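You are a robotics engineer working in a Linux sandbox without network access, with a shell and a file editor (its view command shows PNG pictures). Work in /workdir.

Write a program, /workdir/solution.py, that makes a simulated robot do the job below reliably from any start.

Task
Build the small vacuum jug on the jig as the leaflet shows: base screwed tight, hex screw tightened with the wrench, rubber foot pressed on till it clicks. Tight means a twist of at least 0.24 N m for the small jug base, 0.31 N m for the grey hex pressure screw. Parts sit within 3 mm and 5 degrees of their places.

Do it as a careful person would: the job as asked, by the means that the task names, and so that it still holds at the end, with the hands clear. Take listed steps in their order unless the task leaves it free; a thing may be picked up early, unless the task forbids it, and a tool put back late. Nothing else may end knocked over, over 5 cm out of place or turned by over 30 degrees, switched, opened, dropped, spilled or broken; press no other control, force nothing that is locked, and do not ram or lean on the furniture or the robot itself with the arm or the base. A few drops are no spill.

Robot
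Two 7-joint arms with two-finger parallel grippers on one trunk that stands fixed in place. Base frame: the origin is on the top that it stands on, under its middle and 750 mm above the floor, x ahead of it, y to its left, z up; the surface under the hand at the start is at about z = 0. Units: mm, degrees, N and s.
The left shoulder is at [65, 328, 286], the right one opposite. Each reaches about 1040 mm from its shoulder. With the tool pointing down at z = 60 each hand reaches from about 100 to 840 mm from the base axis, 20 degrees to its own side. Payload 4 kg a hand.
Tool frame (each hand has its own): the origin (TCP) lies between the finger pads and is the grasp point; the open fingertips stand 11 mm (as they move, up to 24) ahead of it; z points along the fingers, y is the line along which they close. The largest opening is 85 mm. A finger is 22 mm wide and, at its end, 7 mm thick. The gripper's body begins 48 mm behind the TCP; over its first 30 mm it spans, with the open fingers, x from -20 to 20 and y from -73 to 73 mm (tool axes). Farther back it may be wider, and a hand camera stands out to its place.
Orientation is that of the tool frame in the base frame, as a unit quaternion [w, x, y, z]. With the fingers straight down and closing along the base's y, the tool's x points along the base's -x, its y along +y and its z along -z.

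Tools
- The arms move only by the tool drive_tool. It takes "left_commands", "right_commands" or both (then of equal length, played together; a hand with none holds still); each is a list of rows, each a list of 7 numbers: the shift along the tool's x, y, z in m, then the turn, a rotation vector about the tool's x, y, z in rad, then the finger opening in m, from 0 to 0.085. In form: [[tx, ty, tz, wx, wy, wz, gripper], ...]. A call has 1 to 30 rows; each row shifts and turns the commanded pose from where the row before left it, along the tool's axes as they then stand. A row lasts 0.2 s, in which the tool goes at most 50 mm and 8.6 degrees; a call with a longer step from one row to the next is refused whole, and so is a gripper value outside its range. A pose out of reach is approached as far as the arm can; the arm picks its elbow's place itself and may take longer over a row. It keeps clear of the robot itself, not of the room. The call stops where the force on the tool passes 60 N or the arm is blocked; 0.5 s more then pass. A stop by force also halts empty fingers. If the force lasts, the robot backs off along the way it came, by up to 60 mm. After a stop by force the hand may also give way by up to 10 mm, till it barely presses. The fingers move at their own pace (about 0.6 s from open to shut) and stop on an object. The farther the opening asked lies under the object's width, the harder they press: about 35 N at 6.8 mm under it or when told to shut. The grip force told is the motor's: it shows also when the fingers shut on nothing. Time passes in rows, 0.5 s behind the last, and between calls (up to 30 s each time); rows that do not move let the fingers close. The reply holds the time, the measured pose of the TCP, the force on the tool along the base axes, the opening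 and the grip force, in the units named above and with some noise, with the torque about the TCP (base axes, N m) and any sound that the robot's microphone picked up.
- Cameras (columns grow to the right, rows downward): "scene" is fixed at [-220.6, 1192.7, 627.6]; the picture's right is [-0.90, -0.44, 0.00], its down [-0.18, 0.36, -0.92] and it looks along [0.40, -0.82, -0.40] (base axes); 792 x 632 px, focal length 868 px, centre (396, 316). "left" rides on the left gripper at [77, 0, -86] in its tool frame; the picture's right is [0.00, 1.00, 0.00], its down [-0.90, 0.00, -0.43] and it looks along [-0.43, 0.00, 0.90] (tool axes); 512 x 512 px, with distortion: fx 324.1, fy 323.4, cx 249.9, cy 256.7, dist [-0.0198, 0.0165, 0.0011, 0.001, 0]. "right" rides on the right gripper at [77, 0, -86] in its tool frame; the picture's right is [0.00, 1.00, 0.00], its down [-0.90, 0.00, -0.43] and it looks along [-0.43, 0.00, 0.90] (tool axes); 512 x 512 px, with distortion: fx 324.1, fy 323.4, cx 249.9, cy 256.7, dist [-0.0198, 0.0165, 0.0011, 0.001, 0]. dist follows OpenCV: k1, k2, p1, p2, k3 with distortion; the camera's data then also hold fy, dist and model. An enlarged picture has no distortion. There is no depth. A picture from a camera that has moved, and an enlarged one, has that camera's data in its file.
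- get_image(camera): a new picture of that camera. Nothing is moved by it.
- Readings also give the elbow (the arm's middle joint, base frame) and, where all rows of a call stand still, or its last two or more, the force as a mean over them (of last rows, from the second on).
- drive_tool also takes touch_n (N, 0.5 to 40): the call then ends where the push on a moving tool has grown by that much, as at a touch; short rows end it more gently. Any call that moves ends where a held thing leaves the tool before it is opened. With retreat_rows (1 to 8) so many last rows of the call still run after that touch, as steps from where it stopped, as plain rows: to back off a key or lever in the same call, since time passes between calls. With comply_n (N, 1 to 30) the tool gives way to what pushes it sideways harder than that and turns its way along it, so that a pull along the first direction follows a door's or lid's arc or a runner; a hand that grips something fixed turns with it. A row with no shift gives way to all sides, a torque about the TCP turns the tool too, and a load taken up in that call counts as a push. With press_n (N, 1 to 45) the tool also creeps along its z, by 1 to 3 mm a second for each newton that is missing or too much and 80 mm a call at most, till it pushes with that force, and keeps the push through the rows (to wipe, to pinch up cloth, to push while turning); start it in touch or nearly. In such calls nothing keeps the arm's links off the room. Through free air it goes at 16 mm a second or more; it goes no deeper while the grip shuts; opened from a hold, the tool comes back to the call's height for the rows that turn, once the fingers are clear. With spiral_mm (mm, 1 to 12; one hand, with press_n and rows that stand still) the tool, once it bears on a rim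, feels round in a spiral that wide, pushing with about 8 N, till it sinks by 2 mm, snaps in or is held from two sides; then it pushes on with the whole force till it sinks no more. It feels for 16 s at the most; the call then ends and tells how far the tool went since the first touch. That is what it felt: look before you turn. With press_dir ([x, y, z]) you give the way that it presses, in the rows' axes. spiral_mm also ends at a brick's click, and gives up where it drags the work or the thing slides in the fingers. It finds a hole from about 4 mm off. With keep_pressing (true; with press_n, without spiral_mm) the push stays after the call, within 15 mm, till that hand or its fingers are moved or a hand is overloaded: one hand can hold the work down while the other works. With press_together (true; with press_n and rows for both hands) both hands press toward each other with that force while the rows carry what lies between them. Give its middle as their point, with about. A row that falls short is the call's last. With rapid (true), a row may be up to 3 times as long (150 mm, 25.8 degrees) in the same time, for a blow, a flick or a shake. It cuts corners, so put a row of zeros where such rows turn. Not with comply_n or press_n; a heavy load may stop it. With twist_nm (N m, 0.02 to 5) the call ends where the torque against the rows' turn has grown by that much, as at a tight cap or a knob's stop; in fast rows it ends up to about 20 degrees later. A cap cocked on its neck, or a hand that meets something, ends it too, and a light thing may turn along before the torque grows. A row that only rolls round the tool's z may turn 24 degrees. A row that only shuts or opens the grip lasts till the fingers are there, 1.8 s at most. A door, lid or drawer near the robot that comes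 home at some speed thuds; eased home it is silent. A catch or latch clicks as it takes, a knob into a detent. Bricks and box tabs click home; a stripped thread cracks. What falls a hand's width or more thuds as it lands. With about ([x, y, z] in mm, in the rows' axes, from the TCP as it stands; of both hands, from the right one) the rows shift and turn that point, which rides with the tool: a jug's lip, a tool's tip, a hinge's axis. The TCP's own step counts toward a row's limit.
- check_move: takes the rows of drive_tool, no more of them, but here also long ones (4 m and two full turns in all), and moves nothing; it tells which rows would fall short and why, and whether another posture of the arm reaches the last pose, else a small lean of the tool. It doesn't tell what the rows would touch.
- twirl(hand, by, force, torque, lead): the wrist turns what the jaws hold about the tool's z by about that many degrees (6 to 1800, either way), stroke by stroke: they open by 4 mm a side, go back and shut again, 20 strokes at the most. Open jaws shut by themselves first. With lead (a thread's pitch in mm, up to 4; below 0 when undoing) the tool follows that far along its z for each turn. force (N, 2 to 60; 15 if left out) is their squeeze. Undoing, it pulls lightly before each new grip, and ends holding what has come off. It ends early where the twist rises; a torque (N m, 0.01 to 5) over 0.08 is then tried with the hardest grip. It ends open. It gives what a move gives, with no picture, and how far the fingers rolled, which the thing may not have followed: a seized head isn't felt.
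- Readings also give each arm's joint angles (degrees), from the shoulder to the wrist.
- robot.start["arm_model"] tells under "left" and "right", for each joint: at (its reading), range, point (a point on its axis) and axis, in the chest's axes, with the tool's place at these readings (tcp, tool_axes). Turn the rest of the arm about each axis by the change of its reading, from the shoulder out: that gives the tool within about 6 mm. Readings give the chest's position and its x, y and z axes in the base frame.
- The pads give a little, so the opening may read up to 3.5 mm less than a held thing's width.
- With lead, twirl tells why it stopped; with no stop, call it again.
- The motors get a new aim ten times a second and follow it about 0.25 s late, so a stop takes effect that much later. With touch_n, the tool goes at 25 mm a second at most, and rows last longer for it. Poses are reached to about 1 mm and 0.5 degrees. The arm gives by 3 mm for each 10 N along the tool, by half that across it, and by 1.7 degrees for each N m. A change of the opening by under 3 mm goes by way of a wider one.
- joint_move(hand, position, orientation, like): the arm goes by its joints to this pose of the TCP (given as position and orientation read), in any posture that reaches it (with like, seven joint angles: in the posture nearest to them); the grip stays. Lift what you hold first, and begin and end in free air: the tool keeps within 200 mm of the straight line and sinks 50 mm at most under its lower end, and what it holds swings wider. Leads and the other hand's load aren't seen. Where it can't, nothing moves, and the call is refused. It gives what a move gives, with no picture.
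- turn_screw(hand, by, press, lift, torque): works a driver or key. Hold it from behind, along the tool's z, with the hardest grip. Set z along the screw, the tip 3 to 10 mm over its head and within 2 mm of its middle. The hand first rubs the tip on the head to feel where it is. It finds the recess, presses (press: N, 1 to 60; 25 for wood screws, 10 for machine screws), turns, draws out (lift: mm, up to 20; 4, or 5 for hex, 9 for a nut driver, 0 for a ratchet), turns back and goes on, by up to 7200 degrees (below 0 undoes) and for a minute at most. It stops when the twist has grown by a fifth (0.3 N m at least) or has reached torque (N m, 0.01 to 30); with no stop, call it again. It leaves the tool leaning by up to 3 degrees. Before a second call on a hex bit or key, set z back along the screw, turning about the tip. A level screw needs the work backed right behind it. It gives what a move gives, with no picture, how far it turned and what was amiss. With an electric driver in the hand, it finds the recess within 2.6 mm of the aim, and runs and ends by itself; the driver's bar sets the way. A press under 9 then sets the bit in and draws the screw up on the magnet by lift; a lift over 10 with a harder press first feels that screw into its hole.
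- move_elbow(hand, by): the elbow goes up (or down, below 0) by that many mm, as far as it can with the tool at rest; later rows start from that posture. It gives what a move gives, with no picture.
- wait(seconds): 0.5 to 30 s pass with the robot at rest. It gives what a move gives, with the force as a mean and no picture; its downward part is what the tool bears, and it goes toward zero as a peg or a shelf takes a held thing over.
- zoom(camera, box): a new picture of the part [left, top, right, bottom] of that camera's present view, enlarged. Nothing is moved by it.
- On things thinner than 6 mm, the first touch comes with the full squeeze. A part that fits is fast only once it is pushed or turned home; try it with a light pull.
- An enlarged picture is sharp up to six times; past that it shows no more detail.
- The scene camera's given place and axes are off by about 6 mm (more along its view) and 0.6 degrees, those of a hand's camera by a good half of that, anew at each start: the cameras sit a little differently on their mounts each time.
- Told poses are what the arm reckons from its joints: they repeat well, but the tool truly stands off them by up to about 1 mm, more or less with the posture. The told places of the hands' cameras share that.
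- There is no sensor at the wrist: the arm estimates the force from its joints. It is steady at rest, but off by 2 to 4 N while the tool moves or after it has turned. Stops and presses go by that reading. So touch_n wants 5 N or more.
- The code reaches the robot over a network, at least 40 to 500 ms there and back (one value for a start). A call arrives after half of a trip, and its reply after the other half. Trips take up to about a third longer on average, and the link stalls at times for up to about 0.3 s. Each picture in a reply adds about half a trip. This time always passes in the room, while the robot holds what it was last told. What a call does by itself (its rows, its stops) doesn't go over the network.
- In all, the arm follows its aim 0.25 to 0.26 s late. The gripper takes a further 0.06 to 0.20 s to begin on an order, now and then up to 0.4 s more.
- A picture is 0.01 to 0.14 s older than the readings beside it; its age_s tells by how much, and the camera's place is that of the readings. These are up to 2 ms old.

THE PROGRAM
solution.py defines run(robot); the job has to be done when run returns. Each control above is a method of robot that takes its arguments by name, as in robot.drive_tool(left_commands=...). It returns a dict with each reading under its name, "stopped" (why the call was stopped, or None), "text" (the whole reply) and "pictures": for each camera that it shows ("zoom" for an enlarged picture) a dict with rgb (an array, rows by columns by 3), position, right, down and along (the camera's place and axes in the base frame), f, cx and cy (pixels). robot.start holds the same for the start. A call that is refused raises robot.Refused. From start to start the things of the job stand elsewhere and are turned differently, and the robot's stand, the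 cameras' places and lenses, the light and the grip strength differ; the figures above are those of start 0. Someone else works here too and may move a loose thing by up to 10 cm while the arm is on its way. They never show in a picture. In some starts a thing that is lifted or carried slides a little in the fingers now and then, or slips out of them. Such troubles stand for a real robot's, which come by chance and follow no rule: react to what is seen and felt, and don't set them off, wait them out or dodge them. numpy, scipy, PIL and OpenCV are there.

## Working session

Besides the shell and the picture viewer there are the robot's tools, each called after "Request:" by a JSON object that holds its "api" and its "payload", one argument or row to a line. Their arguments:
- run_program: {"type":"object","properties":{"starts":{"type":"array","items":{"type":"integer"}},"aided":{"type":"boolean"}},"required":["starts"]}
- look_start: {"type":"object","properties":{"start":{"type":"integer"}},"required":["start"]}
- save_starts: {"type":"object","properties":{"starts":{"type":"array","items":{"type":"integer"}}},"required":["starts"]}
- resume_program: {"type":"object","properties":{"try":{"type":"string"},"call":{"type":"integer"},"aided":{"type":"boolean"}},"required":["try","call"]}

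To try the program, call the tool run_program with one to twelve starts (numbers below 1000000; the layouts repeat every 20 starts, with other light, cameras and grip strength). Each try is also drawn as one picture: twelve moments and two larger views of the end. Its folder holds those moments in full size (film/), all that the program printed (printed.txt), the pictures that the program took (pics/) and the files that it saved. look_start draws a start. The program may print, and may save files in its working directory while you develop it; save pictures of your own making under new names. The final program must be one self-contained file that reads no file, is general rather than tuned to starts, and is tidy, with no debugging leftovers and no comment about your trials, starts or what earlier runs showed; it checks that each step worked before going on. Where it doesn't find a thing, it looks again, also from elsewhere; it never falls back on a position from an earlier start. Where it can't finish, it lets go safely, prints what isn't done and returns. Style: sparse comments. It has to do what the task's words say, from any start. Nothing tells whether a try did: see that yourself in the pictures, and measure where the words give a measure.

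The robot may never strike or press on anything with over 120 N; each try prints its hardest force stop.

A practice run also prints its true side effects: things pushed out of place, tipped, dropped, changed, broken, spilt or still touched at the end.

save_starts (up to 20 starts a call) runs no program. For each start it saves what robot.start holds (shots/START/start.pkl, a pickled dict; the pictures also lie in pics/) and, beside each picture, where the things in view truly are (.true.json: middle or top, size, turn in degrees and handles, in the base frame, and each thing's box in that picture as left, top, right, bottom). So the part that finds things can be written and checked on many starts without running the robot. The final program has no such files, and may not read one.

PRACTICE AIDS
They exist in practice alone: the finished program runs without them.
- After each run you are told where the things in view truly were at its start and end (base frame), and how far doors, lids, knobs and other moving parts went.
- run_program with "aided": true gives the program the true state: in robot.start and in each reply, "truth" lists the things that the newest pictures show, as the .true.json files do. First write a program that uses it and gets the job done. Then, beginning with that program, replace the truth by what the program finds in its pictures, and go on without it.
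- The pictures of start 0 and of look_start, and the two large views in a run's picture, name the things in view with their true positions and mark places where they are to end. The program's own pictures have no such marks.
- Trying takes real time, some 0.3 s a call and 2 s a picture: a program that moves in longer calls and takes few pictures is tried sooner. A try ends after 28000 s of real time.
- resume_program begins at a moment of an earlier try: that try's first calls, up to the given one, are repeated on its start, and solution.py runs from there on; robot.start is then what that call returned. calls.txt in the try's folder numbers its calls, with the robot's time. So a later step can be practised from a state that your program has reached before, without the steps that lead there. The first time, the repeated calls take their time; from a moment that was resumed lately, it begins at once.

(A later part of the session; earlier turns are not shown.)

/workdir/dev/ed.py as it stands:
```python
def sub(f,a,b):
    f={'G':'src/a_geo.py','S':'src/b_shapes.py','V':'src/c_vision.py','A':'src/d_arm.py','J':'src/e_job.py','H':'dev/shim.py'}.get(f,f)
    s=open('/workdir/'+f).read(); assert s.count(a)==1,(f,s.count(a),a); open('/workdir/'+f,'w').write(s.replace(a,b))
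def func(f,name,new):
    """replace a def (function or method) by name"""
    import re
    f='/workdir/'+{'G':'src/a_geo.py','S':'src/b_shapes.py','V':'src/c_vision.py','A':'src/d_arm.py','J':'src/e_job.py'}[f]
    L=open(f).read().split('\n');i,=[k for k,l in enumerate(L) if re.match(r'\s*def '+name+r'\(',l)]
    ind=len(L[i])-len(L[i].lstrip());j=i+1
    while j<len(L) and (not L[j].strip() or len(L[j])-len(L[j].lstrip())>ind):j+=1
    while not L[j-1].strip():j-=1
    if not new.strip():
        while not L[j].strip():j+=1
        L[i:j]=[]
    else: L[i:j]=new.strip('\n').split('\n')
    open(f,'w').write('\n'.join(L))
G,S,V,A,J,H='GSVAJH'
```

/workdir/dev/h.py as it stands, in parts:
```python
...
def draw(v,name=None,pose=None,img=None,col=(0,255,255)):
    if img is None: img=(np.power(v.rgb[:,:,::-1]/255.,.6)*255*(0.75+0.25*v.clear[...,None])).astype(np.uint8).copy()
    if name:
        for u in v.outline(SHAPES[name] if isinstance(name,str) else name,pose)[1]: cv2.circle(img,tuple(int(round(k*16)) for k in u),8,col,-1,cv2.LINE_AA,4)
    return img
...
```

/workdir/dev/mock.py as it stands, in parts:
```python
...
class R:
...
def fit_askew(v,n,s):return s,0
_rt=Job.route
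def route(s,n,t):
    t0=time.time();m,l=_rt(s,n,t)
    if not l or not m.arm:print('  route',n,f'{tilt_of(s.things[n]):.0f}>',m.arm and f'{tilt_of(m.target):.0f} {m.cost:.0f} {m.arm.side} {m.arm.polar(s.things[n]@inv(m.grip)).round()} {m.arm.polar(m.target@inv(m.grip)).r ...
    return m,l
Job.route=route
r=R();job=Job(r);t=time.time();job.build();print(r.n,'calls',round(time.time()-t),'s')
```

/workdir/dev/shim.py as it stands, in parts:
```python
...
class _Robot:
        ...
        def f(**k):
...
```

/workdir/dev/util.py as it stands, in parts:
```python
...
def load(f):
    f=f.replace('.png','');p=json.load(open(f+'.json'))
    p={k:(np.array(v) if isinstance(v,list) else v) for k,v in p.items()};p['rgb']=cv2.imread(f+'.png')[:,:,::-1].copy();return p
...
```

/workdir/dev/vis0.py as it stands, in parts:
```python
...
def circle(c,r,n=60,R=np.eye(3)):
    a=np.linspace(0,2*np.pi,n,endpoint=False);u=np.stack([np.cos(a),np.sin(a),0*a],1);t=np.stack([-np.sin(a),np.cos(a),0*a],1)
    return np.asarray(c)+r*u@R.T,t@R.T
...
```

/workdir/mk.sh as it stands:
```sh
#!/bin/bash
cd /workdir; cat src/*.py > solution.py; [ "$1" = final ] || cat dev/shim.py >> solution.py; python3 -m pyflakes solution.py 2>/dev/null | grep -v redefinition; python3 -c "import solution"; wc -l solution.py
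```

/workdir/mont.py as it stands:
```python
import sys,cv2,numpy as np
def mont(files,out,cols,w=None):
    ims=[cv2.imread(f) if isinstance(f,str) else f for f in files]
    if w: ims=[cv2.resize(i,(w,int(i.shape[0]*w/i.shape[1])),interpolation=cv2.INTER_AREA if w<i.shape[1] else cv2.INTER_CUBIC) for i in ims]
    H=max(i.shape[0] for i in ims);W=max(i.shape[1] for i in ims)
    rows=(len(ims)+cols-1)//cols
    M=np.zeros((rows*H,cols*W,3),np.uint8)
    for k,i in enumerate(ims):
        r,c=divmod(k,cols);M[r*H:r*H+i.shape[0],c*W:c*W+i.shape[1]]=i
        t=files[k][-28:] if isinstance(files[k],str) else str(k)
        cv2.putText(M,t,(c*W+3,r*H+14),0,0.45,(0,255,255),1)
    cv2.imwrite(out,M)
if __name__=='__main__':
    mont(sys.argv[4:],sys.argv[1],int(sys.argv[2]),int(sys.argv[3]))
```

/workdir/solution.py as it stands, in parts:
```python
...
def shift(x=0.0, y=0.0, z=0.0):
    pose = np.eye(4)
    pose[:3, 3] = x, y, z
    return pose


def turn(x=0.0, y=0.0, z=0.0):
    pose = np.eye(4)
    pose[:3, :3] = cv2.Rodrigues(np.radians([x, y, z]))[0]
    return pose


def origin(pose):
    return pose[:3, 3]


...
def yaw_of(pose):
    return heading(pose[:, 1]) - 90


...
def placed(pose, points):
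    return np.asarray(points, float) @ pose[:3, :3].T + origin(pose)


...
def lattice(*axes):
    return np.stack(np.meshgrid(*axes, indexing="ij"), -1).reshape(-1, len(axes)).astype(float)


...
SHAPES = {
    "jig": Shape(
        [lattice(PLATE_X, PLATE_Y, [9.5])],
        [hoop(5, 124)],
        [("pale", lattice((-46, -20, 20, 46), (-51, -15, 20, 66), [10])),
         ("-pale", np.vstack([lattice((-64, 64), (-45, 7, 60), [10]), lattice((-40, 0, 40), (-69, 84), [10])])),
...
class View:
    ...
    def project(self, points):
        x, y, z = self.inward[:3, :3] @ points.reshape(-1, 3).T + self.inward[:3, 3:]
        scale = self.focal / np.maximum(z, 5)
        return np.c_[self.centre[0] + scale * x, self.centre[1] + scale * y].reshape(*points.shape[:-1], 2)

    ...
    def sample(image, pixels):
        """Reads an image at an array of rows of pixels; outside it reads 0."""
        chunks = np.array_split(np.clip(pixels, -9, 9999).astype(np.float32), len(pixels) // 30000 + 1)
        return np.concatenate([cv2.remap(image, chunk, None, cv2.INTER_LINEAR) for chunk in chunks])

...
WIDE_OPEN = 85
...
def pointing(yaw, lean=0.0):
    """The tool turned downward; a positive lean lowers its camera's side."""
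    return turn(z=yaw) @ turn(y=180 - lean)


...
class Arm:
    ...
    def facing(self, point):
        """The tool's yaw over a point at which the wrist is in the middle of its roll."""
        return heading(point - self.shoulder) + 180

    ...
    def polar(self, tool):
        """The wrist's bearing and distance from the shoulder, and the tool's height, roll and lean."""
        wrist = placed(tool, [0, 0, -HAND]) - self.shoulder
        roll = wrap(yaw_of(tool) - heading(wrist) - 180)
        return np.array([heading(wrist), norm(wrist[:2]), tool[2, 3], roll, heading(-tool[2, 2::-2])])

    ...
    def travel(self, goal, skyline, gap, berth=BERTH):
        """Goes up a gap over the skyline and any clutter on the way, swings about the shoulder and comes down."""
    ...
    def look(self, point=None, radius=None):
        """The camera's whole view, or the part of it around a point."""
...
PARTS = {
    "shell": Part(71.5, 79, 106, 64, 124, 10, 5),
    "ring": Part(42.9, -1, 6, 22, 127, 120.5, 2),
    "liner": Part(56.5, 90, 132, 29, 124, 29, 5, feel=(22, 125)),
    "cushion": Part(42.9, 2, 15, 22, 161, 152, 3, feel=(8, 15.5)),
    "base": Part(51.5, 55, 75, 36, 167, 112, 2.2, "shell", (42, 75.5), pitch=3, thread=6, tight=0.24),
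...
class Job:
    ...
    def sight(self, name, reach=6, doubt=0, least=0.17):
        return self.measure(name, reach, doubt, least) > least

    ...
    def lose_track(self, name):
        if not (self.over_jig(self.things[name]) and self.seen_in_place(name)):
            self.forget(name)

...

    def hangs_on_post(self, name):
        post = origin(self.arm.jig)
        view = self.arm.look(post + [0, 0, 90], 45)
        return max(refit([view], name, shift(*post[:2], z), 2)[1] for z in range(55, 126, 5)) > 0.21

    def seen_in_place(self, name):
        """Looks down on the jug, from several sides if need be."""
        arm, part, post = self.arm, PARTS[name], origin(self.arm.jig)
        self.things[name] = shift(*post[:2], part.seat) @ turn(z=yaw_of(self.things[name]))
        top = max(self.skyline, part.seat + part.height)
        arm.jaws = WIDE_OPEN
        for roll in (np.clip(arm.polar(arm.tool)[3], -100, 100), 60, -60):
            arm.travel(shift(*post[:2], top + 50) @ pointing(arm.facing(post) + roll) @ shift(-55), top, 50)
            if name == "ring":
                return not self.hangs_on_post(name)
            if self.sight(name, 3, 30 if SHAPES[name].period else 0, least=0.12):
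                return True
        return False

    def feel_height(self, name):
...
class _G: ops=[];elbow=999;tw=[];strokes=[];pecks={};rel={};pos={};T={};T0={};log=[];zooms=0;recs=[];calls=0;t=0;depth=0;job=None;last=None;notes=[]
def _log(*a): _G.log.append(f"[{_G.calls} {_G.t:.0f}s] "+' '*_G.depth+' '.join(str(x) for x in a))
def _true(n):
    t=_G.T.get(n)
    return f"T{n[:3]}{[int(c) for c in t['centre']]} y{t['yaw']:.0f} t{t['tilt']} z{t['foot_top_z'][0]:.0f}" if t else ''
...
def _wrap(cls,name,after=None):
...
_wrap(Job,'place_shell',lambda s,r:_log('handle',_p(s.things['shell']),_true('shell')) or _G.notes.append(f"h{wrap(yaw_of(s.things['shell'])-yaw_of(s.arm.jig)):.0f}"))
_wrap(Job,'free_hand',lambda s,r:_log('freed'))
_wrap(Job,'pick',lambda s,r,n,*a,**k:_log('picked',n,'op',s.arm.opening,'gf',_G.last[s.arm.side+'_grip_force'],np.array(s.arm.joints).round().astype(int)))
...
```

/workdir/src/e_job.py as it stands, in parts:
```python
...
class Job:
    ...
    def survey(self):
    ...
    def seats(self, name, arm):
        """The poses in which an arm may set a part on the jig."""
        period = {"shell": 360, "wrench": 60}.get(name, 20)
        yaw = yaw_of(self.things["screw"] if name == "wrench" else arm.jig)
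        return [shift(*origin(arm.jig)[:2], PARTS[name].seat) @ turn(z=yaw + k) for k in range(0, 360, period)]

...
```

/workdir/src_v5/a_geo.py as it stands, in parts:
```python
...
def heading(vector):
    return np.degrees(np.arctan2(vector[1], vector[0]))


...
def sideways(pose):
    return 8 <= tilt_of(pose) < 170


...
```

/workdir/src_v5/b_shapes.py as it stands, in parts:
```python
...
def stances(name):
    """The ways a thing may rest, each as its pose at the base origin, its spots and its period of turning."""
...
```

```bash
cd /workdir && python3 - <<'EOF'
import sys;sys.path.insert(0,'dev')
from ed import *
func(J,'hangs_on_post','''
    def ring_shows(self):
        """Down in the shell, the ring is brighter than the jig's plate that shows beyond it through the spout."""
        spots = placed(self.arm.jig, lattice((-17, -23.2), range(-4, 5), [29])[:, [1, 0, 2]])
        view = self.arm.look(spots.mean(0), 60)
        ring, plate = np.median(view.sample(cv2.blur(view.rgb.mean(2), (5, 5)), view.project(spots.reshape(2, -1, 3))), 1)
        return plate < 0.7 * ring
''')
func(J,'seen_in_place','''
    def seen_in_place(self, name):
        """Looks down on the jug, from several sides if need be."""
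        arm, part, post = self.arm, PARTS[name], origin(self.arm.jig)
        self.things[name] = shift(*post[:2], part.seat) @ turn(z=yaw_of(self.things[name]))
        top = max(self.skyline, part.seat + part.height)
        over, back = (placed(arm.jig, [0, -22, 0]), 77) if name == "ring" else (post, 55)
        arm.jaws = WIDE_OPEN
        for roll in (np.clip(arm.polar(arm.tool)[3], -100, 100), 60, -60):
            arm.travel(shift(*over[:2], top + 50) @ pointing(arm.facing(post) + roll) @ shift(-back), top, 50)
            if self.ring_shows() if name == "ring" else self.sight(name, 3, 30 if SHAPES[name].period else 0, 0.12):
                return True
        return False
''')
sub(H,"_wrap(Job,'free_hand',","""_wrap(Job,'ring_shows',lambda s,r:_log('ring_shows',r,_true('ring'),'z#',_G.zooms-1) or r or _G.notes.append('noring'))
_wrap(Job,'hover',lambda s,r,t:_log('hover',r,origin(s.arm.tool@s.grip)-origin(t),_true(s.held)))
_wrap(Job,'free_hand',""")
EOF
cat > dev/e_ring.py <<'EOF'

_st=Job.steps
def _steps(s):
    L=_st(s)
    def empty():
        p=s.things['ring'];print('empty seen',s.seen_in_place('ring'));s.things['ring']=p
        PARTS['ring'].hold=[-8,-10,-18][int(abs(s.things['shell'][0,3])*10)%3];print('hold',PARTS['ring'].hold)
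    return L[:2]+[('e',empty)]+L[2:3]
Job.steps=_steps
EOF
./mk.sh && python3 dev/mock.py runs/033_start220 0.1 1 "dict(cushion=2,foot=2)" | tail -22 && cat dev/e_ring.py >> solution.py
```

```text
1495 solution.py
cal [-0.41  3.69  7.57  0.07 -0.21 -0.01]
Trying again: the ring is not to be seen in its place.
Trying again: the ring is not to be seen in its place.
Trying again: the ring is not to be seen in its place.
Trying again: the ring is not to be seen in its place.
Stopped: the ring is nowhere to be seen. Not done: seal ring in the shell, liner in the shell, cushion on the liner, base on the shell, base screwed tight, screw in the base, screw started, wrench on the screw, screw tightened, wrench off the screw, screw checked, foot on the base, foot pressed home, wrench put back.
207 calls 10 s
```

```bash
cd /workdir && sed -i 's/^_rt=Job.route/Job.ring_shows=lambda s:random.random()>P\n_rt=Job.route/; s/(.1 if n==.ring. and p\[2,3\]>50 or random/(.1 if random/' dev/mock.py && python3 dev/mock.py runs/033_start220 0.1 1 "dict(cushion=2,foot=2)" | tail -22; tail -12 solution.py | head -3
```

```text
Still running in the background as job /tmp/bash_jobs.1000/2cdc9bb69380 (pid 11825).
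```

Request:
{"api": "run_program", "payload": {
  "starts": [312,314,322,320,5,7],
  "aided": true
}}

```text
start 312: the program ran to its end; ended at 369 s after 158 calls; force stops 0; side effects: none; picture: runs/044_start312/film.png
truly, at the start (base frame, mm): small seal ring middle [385.0, 286.0, 37.0], turned -90.0 degrees; small glass liner middle [259.0, 386.0, 66.0], turned -67.0 degrees; red rubber cushion middle [375.0, 71.0, 7.0], turned -90.0 degrees; small jug base middle [208.0, -164.0, 38.0], turned 158.0 degrees; grey hex pressure screw middle [431.0, -87.0, 11.0], turned -21.0 degrees; grey rubber foot middle [185.0, -360.0, 11.0], turned 117.0 degrees; bench socket wrench middle [401.0, -297.0, 36.0], turned -69.0 degrees; leaflet middle [595.0, -34.0, 133.0], turned -90.0 degrees; box of cushions middle [655.0, 410.0, 30.0], turned -85.0 degrees
truly, at the end (base frame, mm): small jug shell middle [325.0, -49.0, 63.0], turned -90.0 degrees; small seal ring middle [325.0, -59.0, 26.0], turned -90.0 degrees; small glass liner middle [259.0, 386.0, 66.0], turned -67.0 degrees; red rubber cushion middle [375.0, 71.0, 7.0], turned -90.0 degrees; small jug base middle [208.0, -164.0, 38.0], turned 158.0 degrees; grey hex pressure screw middle [431.0, -87.0, 11.0], turned -21.0 degrees; grey rubber foot middle [185.0, -360.0, 11.0], turned 117.0 degrees; bench socket wrench middle [401.0, -297.0, 36.0], turned -69.0 degrees
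empty seen False
hold -18
Trying again: the ring does not go into its place.
The jug is built.
elbow 550 cpu 39 ['h0', 'noring', 'noring', 'noring', 'search ring', 'moved ring 59', 'search ring', 'slide ring [ 0 -1 98  0]']

start 314: the program ran to its end; ended at 341 s after 161 calls; force stops 0; side effects: none; picture: runs/044_start314/film.png
truly, at the start (base frame, mm): small jug shell middle [387.0, 94.0, 53.0], turned 65.0 degrees; small seal ring middle [335.0, 436.0, 37.0], turned -90.0 degrees; small glass liner middle [186.0, 308.0, 66.0], turned -149.0 degrees; red rubber cushion middle [174.0, 221.0, 7.0], turned 153.0 degrees; small jug base middle [223.0, -162.0, 38.0], turned -162.0 degrees; grey hex pressure screw middle [147.0, -206.0, 11.0], turned 97.0 degrees; grey rubber foot middle [287.0, -323.0, 11.0], turned 99.0 degrees; bench socket wrench middle [341.0, -89.0, 36.0], turned -107.0 degrees; leaflet middle [555.0, 110.0, 133.0], turned -91.0 degrees
truly, at the end (base frame, mm): small jug shell middle [275.0, 103.0, 63.0], turned -91.0 degrees; small seal ring middle [275.0, 90.0, 26.0], turned -115.0 degrees; small glass liner middle [186.0, 308.0, 66.0], turned -149.0 degrees; red rubber cushion middle [174.0, 221.0, 7.0], turned 153.0 degrees; small jug base middle [223.0, -162.0, 38.0], turned -162.0 degrees; grey hex pressure screw middle [147.0, -206.0, 11.0], turned 97.0 degrees; grey rubber foot middle [287.0, -323.0, 11.0], turned 99.0 degrees
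empty seen False
hold -8
Trying again: the ring does not go into its place.
Trying again: a part slipped out of the fingers.
The jug is built.
elbow 506 cpu 35 ['h-1', 'noring', 'noring', 'noring', 'slide ring [ 0  0 -6 -3]', 'search ring', 'slide ring [  79 -142  168  180]', 'search ring']

start 322: the program ran to its end; ended at 218 s after 97 calls; force stops 0; side effects: none; picture: runs/044_start322/film.png
truly, at the start (base frame, mm): small jug shell middle [235.0, 137.0, 53.0], turned 23.0 degrees; small seal ring middle [385.0, 386.0, 37.0], turned -90.0 degrees; small glass liner middle [273.0, 329.0, 66.0], turned 13.0 degrees; red rubber cushion middle [487.0, 422.0, 7.0], turned -5.0 degrees; small jug base middle [307.0, -104.0, 38.0], turned -171.0 degrees; grey hex pressure screw middle [393.0, -67.0, 11.0], turned 4.0 degrees; grey rubber foot middle [142.0, -252.0, 11.0], turned -100.0 degrees; bench socket wrench middle [407.0, -263.0, 36.0], turned -70.0 degrees; leaflet middle [563.0, 112.0, 133.0], turned -96.0 degrees; box of rubber feet middle [645.0, -420.0, 35.0], turned -94.0 degrees
truly, at the end (base frame, mm): small jug shell middle [326.0, 51.0, 63.0], turned -90.0 degrees; small seal ring middle [326.0, 41.0, 26.0], turned -169.0 degrees; small glass liner middle [273.0, 329.0, 66.0], turned 13.0 degrees; red rubber cushion middle [487.0, 422.0, 7.0], turned -5.0 degrees; small jug base middle [307.0, -104.0, 38.0], turned -171.0 degrees; grey hex pressure screw middle [393.0, -67.0, 11.0], turned 4.0 degrees; grey rubber foot middle [142.0, -252.0, 11.0], turned -100.0 degrees; bench socket wrench middle [407.0, -263.0, 36.0], turned -70.0 degrees
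empty seen False
hold -8
The jug is built.
elbow 519 cpu 32 ['h-0', 'noring', 'noring', 'noring']

start 320: the program ran to its end; ended at 304 s after 135 calls; force stops 0; side effects: none; picture: runs/044_start320/film.png
truly, at the start (base frame, mm): small jug shell middle [295.0, 240.0, 53.0], turned 17.0 degrees; small seal ring middle [385.0, 486.0, 37.0], turned -90.0 degrees; small glass liner middle [378.0, 275.0, 29.0], turned -174.0 degrees; red rubber cushion middle [485.0, 370.0, 7.0], turned 145.0 degrees; small jug base middle [294.0, -4.0, 38.0], turned -98.0 degrees; grey hex pressure screw middle [272.0, -89.0, 11.0], turned 160.0 degrees; grey rubber foot middle [397.0, -298.0, 11.0], turned -42.0 degrees; bench socket wrench middle [448.0, -107.0, 36.0], turned -91.0 degrees; leaflet middle [593.0, 79.0, 133.0], turned -89.0 degrees; box of rubber feet middle [645.0, -320.0, 35.0], turned -94.0 degrees
truly, at the end (base frame, mm): small jug shell middle [325.0, 152.0, 63.0], turned -89.0 degrees; small seal ring middle [324.0, 140.0, 26.0], turned -163.0 degrees; small glass liner middle [378.0, 275.0, 29.0], turned -174.0 degrees; red rubber cushion middle [485.0, 370.0, 7.0], turned 145.0 degrees; small jug base middle [294.0, -4.0, 38.0], turned -98.0 degrees; grey hex pressure screw middle [272.0, -89.0, 11.0], turned 160.0 degrees; grey rubber foot middle [397.0, -298.0, 11.0], turned -42.0 degrees
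empty seen False
hold -18
Trying again: the ring does not go into its place.
The jug is built.
elbow 505 cpu 59 ['h1', 'noring', 'noring', 'noring', 'search ring']

start 5: the program ran to its end; ended at 249 s after 102 calls; force stops 0; side effects: none; picture: runs/044_start5/film.png
truly, at the start (base frame, mm): small jug shell middle [152.0, 97.0, 53.0], turned 150.0 degrees; small seal ring middle [385.0, 286.0, 37.0], turned -90.0 degrees; small glass liner middle [358.0, 112.0, 66.0], turned 72.0 degrees; red rubber cushion middle [217.0, 1.0, 7.0], turned 174.0 degrees; small jug base middle [201.0, -240.0, 38.0], turned 109.0 degrees; grey hex pressure screw middle [198.0, -445.0, 11.0], turned -151.0 degrees; grey rubber foot middle [199.0, -86.0, 11.0], turned -27.0 degrees; leaflet middle [566.0, -76.0, 133.0], turned -85.0 degrees; bench socket wrench middle [334.0, -274.0, 36.0], turned -98.0 degrees
truly, at the end (base frame, mm): small jug shell middle [325.0, -49.0, 63.0], turned -91.0 degrees; small seal ring middle [325.0, -59.0, 26.0], turned -94.0 degrees; small glass liner middle [358.0, 112.0, 66.0], turned 72.0 degrees; red rubber cushion middle [217.0, 1.0, 7.0], turned 174.0 degrees; small jug base middle [201.0, -240.0, 38.0], turned 109.0 degrees; grey hex pressure screw middle [198.0, -445.0, 11.0], turned -151.0 degrees; grey rubber foot middle [199.0, -86.0, 11.0], turned -27.0 degrees; bench socket wrench middle [334.0, -274.0, 36.0], turned -98.0 degrees
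empty seen False
hold -10
The jug is built.
elbow 551 cpu 33 ['h-1', 'noring', 'noring', 'noring']

start 7: the program ran to its end; ended at 277 s after 130 calls; force stops 0; side effects: none; picture: runs/044_start7/film.png
truly, at the start (base frame, mm): small jug shell middle [343.0, 201.0, 53.0], turned 121.0 degrees; small seal ring middle [385.0, 386.0, 37.0], turned -90.0 degrees; small glass liner middle [444.0, 71.0, 66.0], turned 47.0 degrees; red rubber cushion middle [196.0, 150.0, 7.0], turned -81.0 degrees; small jug base middle [234.0, -144.0, 38.0], turned -139.0 degrees; grey hex pressure screw middle [243.0, -4.0, 11.0], turned -93.0 degrees; grey rubber foot middle [242.0, -286.0, 11.0], turned -64.0 degrees; leaflet middle [615.0, 47.0, 133.0], turned -90.0 degrees; bench socket wrench middle [408.0, -245.0, 36.0], turned -79.0 degrees
truly, at the end (base frame, mm): small jug shell middle [325.0, 51.0, 63.0], turned -90.0 degrees; small seal ring middle [325.0, 40.0, 26.0], turned -180.0 degrees; small glass liner middle [444.0, 71.0, 66.0], turned 47.0 degrees; red rubber cushion middle [196.0, 150.0, 7.0], turned -81.0 degrees; small jug base middle [234.0, -144.0, 38.0], turned -139.0 degrees; grey hex pressure screw middle [243.0, -4.0, 11.0], turned -93.0 degrees; grey rubber foot middle [242.0, -286.0, 11.0], turned -64.0 degrees; bench socket wrench middle [408.0, -245.0, 36.0], turned -79.0 degrees
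empty seen True
hold -10
Trying again: the ring does not go into its place.
The jug is built.
elbow 516 cpu 34 ['h1', 'search ring']
```

```bash
cd /workdir; cat /tmp/bash_jobs.1000/2cdc9bb69380/stdout | cut -c1-200; grep -h "hover\|ring_shows" runs/044_*/log.txt | cut -c1-120; sed -n '/hover False/,$p' runs/044_start312/log.txt | cut -c1-200 | head -40
```

```text
  route cushion 180> 180 3 left [  5. 427.  24. -87.   0.] [ 10. 508.  24. -10.   0.] 20s
  route cushion 180> 180 2 left [  5. 427.  24. -78.   0.] [ 10. 508.  24. -10.   0.] 19s
  route cushion 180> 180 3 left [  5. 427.  24. -84.   0.] [ 10. 508.  24. -10.   0.] 20s
  route cushion 180> 180 2 left [  5. 427.  24. -69.   0.] [ 10. 508.  24. -10.   0.] 17s
  route cushion 180> 180 2 left [  5. 427.  24. -79.   0.] [ 10. 508.  24. -10.   0.] 17s
Trying again: the cushion is nowhere to be seen.
  route cushion 180> 180 2 left [  5. 427.  24. -77.   0.] [ 10. 508.  24. -10.   0.] 17s
  route cushion 180> 180 3 left [  5. 427.  24. -90.   0.] [ 10. 508.  24. -10.   0.] 17s
  route cushion 180> 180 2 left [  5. 427.  24. -64.   0.] [ 10. 508.  24. -10.   0.] 17s
  route cushion 180> 180 2 left [  5. 427.  24. -77.   0.] [ 10. 508.  24. -10.   0.] 18s
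  route cushion 180> 180 2 left [  5. 427.  24. -81.   0.] [ 10. 508.  24. -10.   0.] 18s
  route cushion 180> 180 2 left [  5. 427.  24. -81.   0.] [ 10. 508.  24. -10.   0.] 18s
  route cushion 180> 180 3 left [  5. 427.  24. -87.   0.] [ 10. 508.  24. -10.   0.] 18s
  route cushion 180> 180 2 left [  5. 427.  24. -74.   0.] [ 10. 508.  24. -10.   0.] 18s
  route cushion 180> 180 2 left [  5. 427.  24. -74.   0.] [ 10. 508.  24. -10.   0.] 19s
  route cushion 180> 180 2 left [  5. 427.  24. -63.   0.] [ 10. 508.  24. -10.   0.] 28s
Trying again: the cushion could not be picked up.
  route cushion 180> 180 3 left [  5. 427.  24. -89.   0.] [ 10. 508.  24. -10.   0.] 32s
  route cushion 180> 180 5 left [  5. 427.  24. 110.   0.] [ 10. 508.  24. -10.   0.] 74s
  route cushion 180> 180 5 left [  5. 427.  24. 109.   0.] [ 10. 508.  24. -10.   0.] 40s
Stopped: the cushion is nowhere to be seen. Not done: cushion on the liner, base on the shell, base screwed tight, screw in the base, screw started, wrench on the screw, screw tightened, wrench off th
1004 calls 794 s
    if _G.T0:_js.dump(_G.T0,open('truth.json','w'))
    _js.dump([a.mount.tolist() for a in _G.job.arms],open('mounts.json','w'))
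    print('elbow',int(_G.elbow),'cpu',round(_tm.process_time()-t0),_G.notes,*_G.strokes)
[81 204s] ring_shows False Trin[385, 286, 37] y-90 t0 z34 z# 22
[83 206s] ring_shows False Trin[385, 286, 37] y-90 t0 z34 z# 23
[85 212s] ring_shows False Trin[385, 286, 37] y-90 t0 z34 z# 24
[97 243s] hover False [-1.7  0.5 36.8] Trin[324, -60, 162] y-110 t3 z157
[101 248s] hover False [ 0.3 -1.1 37.1] Trin[326, -61, 161] y-110 t3 z157
[152 357s] EXC hover  Lost('a part slipped out of the fingers') 
[156 361s] ring_shows True Trin[325, -59, 26] y-90 t0 z23 z# 43
[74 172s] ring_shows False Trin[335, 436, 37] y-90 t0 z34 z# 22
[76 174s] ring_shows False Trin[335, 436, 37] y-90 t0 z34 z# 23
[78 180s] ring_shows False Trin[335, 436, 37] y-90 t0 z34 z# 24
[92 215s] hover False [ 0.2 -0.5 43.7] Trin[275, 90, 167] y-150 t1 z164
[96 220s] hover False [-0.5 -0.6 36.3] Trin[274, 90, 160] y-150 t1 z156
[154 330s] hover True [ 0.1 -0.2 -0.3] Trin[275, 90, 124] y-125 t180 z121
[158 334s] ring_shows True Trin[275, 90, 26] y-115 t180 z23 z# 43
[75 190s] ring_shows False Trin[385, 486, 37] y-90 t0 z34 z# 22
[77 192s] ring_shows False Trin[385, 486, 37] y-90 t0 z34 z# 23
[79 198s] ring_shows False Trin[385, 486, 37] y-90 t0 z34 z# 24
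[91 222s] hover False [ 0.9 -1.3 36.6] Trin[324, 140, 161] y-150 t3 z156
[95 226s] hover False [ 0.3  0.1 36.4] Trin[324, 141, 160] y-150 t3 z156
[128 294s] hover True [ 0.6 -0.1 -0.2] Trin[324, 141, 124] y-160 t1 z120
[132 297s] ring_shows True Trin[324, 140, 26] y-163 t0 z23 z# 36
[74 172s] ring_shows False Trin[385, 386, 37] y-90 t0 z34 z# 22
[76 174s] ring_shows False Trin[385, 386, 37] y-90 t0 z34 z# 23
[78 179s] ring_shows False Trin[385, 386, 37] y-90 t0 z34 z# 24
[91 207s] hover True [0.2 0.1 7.2] Trin[325, 40, 132] y-170 t5 z127
[95 211s] ring_shows True Trin[326, 41, 26] y-169 t0 z23 z# 27
[79 199s] ring_shows False Trin[385, 286, 37] y-90 t0 z34 z# 22
[81 201s] ring_shows False Trin[385, 286, 37] y-90 t0 z34 z# 23
[83 206s] ring_shows False Trin[385, 286, 37] y-90 t0 z34 z# 24
[96 238s] hover True [ 0.3 -0.7  8.2] Trin[326, -61, 133] y-110 t4 z128
[100 242s] ring_shows True Trin[325, -59, 26] y-94 t0 z23 z# 27
[73 173s] ring_shows True Trin[385, 386, 37] y-90 t0 z34 z# 22
[84 196s] hover False [-1.0 -0.9 39.7] Trin[324, 40, 163] y-150 t6 z157
[88 200s] hover False [-0.4  1.1 36.3] Trin[325, 42, 159] y-150 t7 z153
[123 266s] hover True [-1.2  0.1 -0.9] Trin[323, 40, 123] y-170 t1 z119
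[127 269s] ring_shows True Trin[325, 40, 26] y-180 t1 z23 z# 34
[97 243s] hover False [-1.7  0.5 36.8] Trin[324, -60, 162] y-110 t3 z157
[101 248s] inhand ring [324.5 -60.6 157.6] y-19.9 t0 [31, 31, 31, 14, 32, 27, 6, 6, 5, 6] used [-0.4  0.1  0.0 -0.0  0.0] Trin[326, -61, 161] y-110 t3 z157 z# 27
[101 248s] hover False [ 0.3 -1.1 37.1] Trin[326, -61, 161] y-110 t3 z157
[105 266s]    ! ['r14: touch'] [480.9, 420.8, 22.6] F [1.7, -0.1, 0.0] Mz 0.07 op 42.9 Trin[481, 421, 23] y-30 t3 z18
[106 268s]    ! ['r4: touch'] [480.8, 421.1, 22.6] F [-1.1, -0.2, 0.0] Mz 0.18 op 42.9 Trin[481, 421, 23] y-30 t3 z18
[108 270s]  set [480.0 420.0   0.0] y60.0 t0 ['Trin[481, 421, 3] y-30 t0 z0']
[108 270s] freed
[115 281s]   spot ring 340 [480.2 420.1   0.0] y0.0 t0 ['37t0', '8t0', '6t0', '6t0'] Trin[481, 421, 3] y-30 t0 z0 # 9
[121 290s]   spot ring 35 [480.5 420.2   0.0] y0.0 t0 ['42t0'] Trin[481, 421, 3] y-30 t0 z0 # 10
[121 290s]   plan ring 3.2 left pick [ 12.1 430.1  23.3   2.9   0.0] place [-55.9 471.1 143.8  -9.2   0.0] [324.3 -59.9 120.5] y-80.0 t0
[124 301s]  sight ring True 0.52 [480.4 420.5   0.0] y0.0 t0 d [-0.1  0.3  0.0  0.0] Trin[481, 421, 3] y-30 t0 z0 z# 34
[125 304s]     MOVED ring [20.0 55.0  0.0] Trin[501, 476, 3] y-27 t0 z0 tool [480.5 420.5  72.1]
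[127 307s]   EXC close_on  Blocked('the fingers did not close on the part') [33.2, 59.1]
[127 307s]  EXC take ('ring',) Blocked('the fingers did not close on the part') 
[134 317s]   spot ring 340 [499.9 474.9   0.0] y0.0 t0 ['38t0', '8t0', '6t0', '5t0'] Trin[501, 476, 3] y-27 t0 z0 # 11
[141 327s]   spot ring 35 [499.9 475.0   0.0] y0.0 t0 ['40t0'] Trin[501, 476, 3] y-27 t0 z0 # 12
[141 327s]   plan ring 3.7 left pick [ 18.2 463.2  23.3  -3.2   0.0] place [-55.9 471.1 143.8  -9.2   0.0] [324.3 -59.9 120.5] y-80.0 t0
[144 338s]  sight ring True 0.51 [500.1 475.1   0.0] y0.0 t0 d [0.2 0.1 0.0 0.0] Trin[501, 476, 3] y-27 t0 z0 z# 41
[147 344s]  took ring op 42.1 [-19  40  -1 102   1  37   2] Trin[500, 475, 28] y-27 t0 z25
[147 344s] picked ring op 42.1 gf 26.8 [-19  40  -1 102   1  37   2]
[151 352s] inhand ring [324.8 -60.6 157.3] y-80.5 t0 [53, 53, 22, 12, 53, 51, 6, 5, 5, 5] used [ 0.0  0.5 -0.0  0.3 -0.0] Trin[325, -61, 160] y-112 t0 z157 z# 42
[152 357s]    SLIDE ring [ 0.1 -1.0 98.2  0.0] tool [324.8 -60.4 145.7]
[152 357s]    ! ['r13: the held thing left the tool'] [324.8, -60.4, 145.7] F [0.1, 0.0, 1.0] Mz 0.05 op 31.3 Trin[325, -59, 26] y-90 t0 z23
[152 357s]   EXC drive  Lost('a part slipped out of the fingers') 
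[152 357s]  EXC reach  Lost('a part slipped out of the fingers') 
[152 357s] EXC hover  Lost('a part slipped out of the fingers') 
[156 361s] ring_shows True Trin[325, -59, 26] y-90 t0 z23 z# 43
[156 361s] freed
```

```bash
cd /workdir && cat > dev/t_ring2.py <<'EOF'
exec(open('/workdir/dev/h.py').read())
import re
ims=[]
for d in sorted(glob.glob('/workdir/runs/'+sys.argv[1]+'_start*')):
    L=open(d+'/log.txt').read();M=np.array(json.load(open(d+'/mounts.json')))
    P=sorted(glob.glob(d+'/pics/*_zoom.png'),key=lambda f:int(f.split('/')[-1].split('_')[0]))
    m=re.findall(r'jig left \[ *([-\d.]+) +([-\d.]+).*?y([-\d.]+)',L)[0];jig=shift(float(m[0]),float(m[1]))@turn(z=float(m[2]))
    for r,tz,z in re.findall(r'ring_shows (\w+) .* z(\d+) z# (\d+)',L):
        v=view(P[int(z)],M[0]);rs=np.arange(14,26)
        sp=placed(jig,lattice(-rs,range(-4,5),[29])[:,[1,0,2]])
        p=np.median(v.sample(cv2.blur(v.rgb.mean(2),(5,5)),v.project(sp.reshape(len(rs),-1,3))),1)
        print(d[-4:],r[0],tz,int(p[3]),p/p[3])
        if d.endswith('t7'):ims.append(P[int(z)])
print(ims)
EOF
python3 dev/t_ring2.py 044
```

```text
t312 F 34 71 [1.02 1.   1.01 1.   0.99 0.96 0.93 0.83 0.28 0.25 0.28 0.31]
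t312 F 34 72 [1.06 1.05 1.02 1.   0.99 0.96 0.79 0.26 0.23 0.25 0.27 0.54]
t312 F 34 53 [1.01 1.09 1.08 1.   1.02 0.99 0.98 0.94 0.93 0.9  0.88 0.87]
t312 T 23 88 [1.06 1.05 1.02 1.   0.97 0.9  0.57 0.48 0.49 0.45 0.41 0.35]
t314 F 34 23 [1.84 1.57 1.36 1.   0.78 0.51 0.61 0.7  0.84 1.07 1.2  1.21]
t314 F 34 50 [0.51 0.75 0.91 1.   1.09 1.11 1.15 1.19 1.24 1.28 1.26 1.24]
t314 F 34 62 [1.07 1.05 1.03 1.   0.97 0.93 0.9  0.88 0.84 0.83 0.82 0.75]
t314 T 23 61 [1.15 1.13 1.08 1.   0.91 0.81 0.76 0.42 0.19 0.19 0.21 0.17]
t320 F 34 32 [0.98 0.91 0.91 1.   1.05 1.08 1.14 1.18 1.2  1.2  1.22 1.23]
t320 F 34 30 [0.37 0.62 0.83 1.   1.13 1.23 1.34 1.41 1.46 1.48 1.5  1.49]
t320 F 34 61 [0.97 0.99 0.99 1.   0.98 0.97 0.97 0.95 0.92 0.89 0.87 0.85]
t320 T 23 50 [1.18 1.14 1.08 1.   0.9  0.75 0.45 0.21 0.14 0.13 0.11 0.1 ]
t322 F 34 25 [1.34 1.26 1.1  1.   0.85 0.73 0.53 0.34 0.54 0.77 0.88 0.83]
t322 F 34 18 [0.97 0.78 0.8  1.   1.32 1.59 1.79 2.06 2.26 2.4  2.44 2.53]
t322 F 34 58 [1.02 0.98 0.99 1.   1.   0.98 0.98 0.99 0.98 0.99 0.98 0.97]
t322 T 23 54 [1.18 1.14 1.08 1.   0.94 0.88 0.52 0.31 0.26 0.2  0.15 0.11]
art5 F 34 84 [0.96 0.99 1.   1.   1.01 1.01 1.03 1.02 1.01 0.99 0.99 0.98]
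art5 F 34 77 [0.97 0.99 0.99 1.   1.   1.02 1.01 1.01 1.01 1.02 1.01 1.01]
art5 F 34 49 [0.73 0.89 0.93 1.   1.03 1.03 1.06 1.07 1.05 1.03 0.99 0.99]
art5 T 23 75 [1.1  1.07 1.04 1.   0.97 0.86 0.51 0.38 0.37 0.31 0.24 0.17]
art7 T 34 37 [1.25 1.18 1.05 1.   0.88 0.76 0.7  0.6  0.69 0.65 0.58 0.46]
art7 T 23 60 [1.09 1.1  1.07 1.   0.96 0.92 0.87 0.51 0.28 0.22 0.19 0.16]
['/workdir/runs/044_start7/pics/092_zoom.png', '/workdir/runs/044_start7/pics/153_zoom.png']
```

```bash
cd /workdir && python3 - <<'EOF'
s=open('dev/t_ring2.py').read()
s=s.replace("        if d.endswith('t7'):ims.append(P[int(z)])","""        im=draw(v)
        for u in v.project(sp.reshape(len(rs),-1,3)[[3,9]].reshape(-1,3)):cv2.circle(im,tuple(int(k) for k in u),1,(0,255,255),-1)
        ims.append(cv2.resize(im[56:456,56:456],(200,200),interpolation=cv2.INTER_AREA))""").replace("print(ims)","ims+=[ims[0]*0]*(-len(ims)%8);cv2.imwrite('/workdir/v/r2.png',np.vstack([np.hstack(ims[i:i+8]) for i in range(0,len(ims),8)]))")
open('dev/t_ring2.py','w').write(s)
EOF
python3 dev/t_ring2.py 044 >/dev/null; grep -h "jig left\|jig right" runs/044_start312/log.txt
```

```text
[31 76s] jig right [325.5 -59.7   0.0] y0.0 t0 [-3.05, 2.2, 1.18, -0.03, -0.24, -0.23]
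[45 110s] jig left [324.3 -59.9   0.0] y-0.0 t0 [-0.95, -0.68, -5.64, 0.19, -0.15, -0.13]
```

View /workdir/v/r2.png

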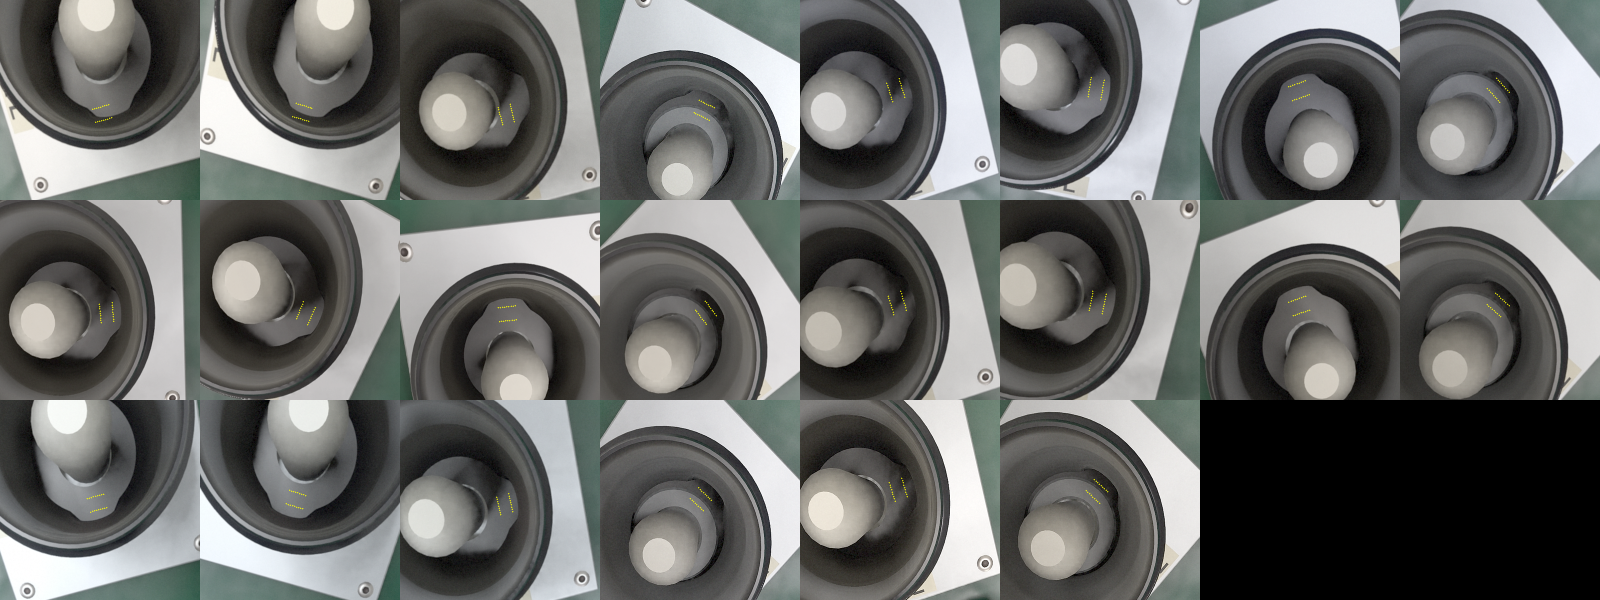

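```bash
cd /workdir && cat > dev/t_route.py <<'EOF'
s=open('/workdir/dev/mock.py').read();exec(s[:s.index('r=R();job=Job(r)')])
job=Job(R());job.survey()
for n,k,xy in eval(sys.argv[5]):
    keep=job.things[n];job.things[n]=shift(*xy)@turn(z=random.uniform(0,360))@stances(n)[k][0];print(n,xy)
    for _ in range(5):
        m,l=job.route(n,{a:job.seats(n,a) for a in job.arms})
        if l or not m.arm:break
        print('     ->',origin(m.target));job.things[n]=m.target
        if sideways(m.target) and n in('cushion','foot','base'):job.things[n]=shift(*origin(m.target)[:2])@turn(z=heading(m.target[:,2]))@stances(n)[1][0]
    job.things[n]=keep
EOF
timeout 500 python3 dev/t_route.py runs/043_start317 0 1 "{}" "[('cushion',2,(62,605)),('cushion',2,(160,600)),('foot',2,(160,600))]"
```

```text
cal [-0.57  1.27  2.7   0.29 -0.48  0.01]
cushion (62, 605)
  route cushion 180> 180 8 left [ 90. 275.  24.  11.   0.] [-41. 631.  24.  11.   0.] 27s
     -> [540.  -80.   14.5]
  route cushion 180> 90 15 right [ 52. 461.  25. -82. -45.] [ 82. 460.  29.  38.  45.] 22s
     -> [236.08 -73.22  21.5 ]
  route cushion 90> 0 20 left [-64. 633.  30.   4.  35.] [-65. 597.  24.  95. -55.] 14s
     -> [540. -80.   0.]
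cushion (160, 600)
  route cushion 180> 180 7 left [ 70. 288.  24.  -9.   0.] [-41. 631.  24.  11.   0.] 37s
     -> [540.  -80.   14.5]
  route cushion 180> 90 15 right [ 52. 461.  25. -82. -45.] [ 82. 460.  29.  38.  45.] 23s
     -> [236.08 -73.22  21.5 ]
  route cushion 90> 0 20 left [-64. 633.  30.   4.  35.] [-65. 597.  24.  95. -55.] 15s
     -> [540. -80.   0.]
foot (160, 600)
  route foot 180> 180 6 left [ 70. 288.  22.  -4.   0.] [-69. 548.  22.   9.   0.] 42s
     -> [ 260.  -180.    21.8]
  route foot 180> 90 17 left [-93. 511.  24.  93. -45.] [-27. 331.  35.  87.  45.] 34s
     -> [245.89  -9.8   29.  ]
  route foot 90> 0 17 left [-80. 511.  36. -40.  35.] [-40. 592.  23. -80. -55.] 16s
     -> [ 380. -280.    0.]
```

```bash
cd /workdir && ./mk.sh
```

```text
1495 solution.py
```

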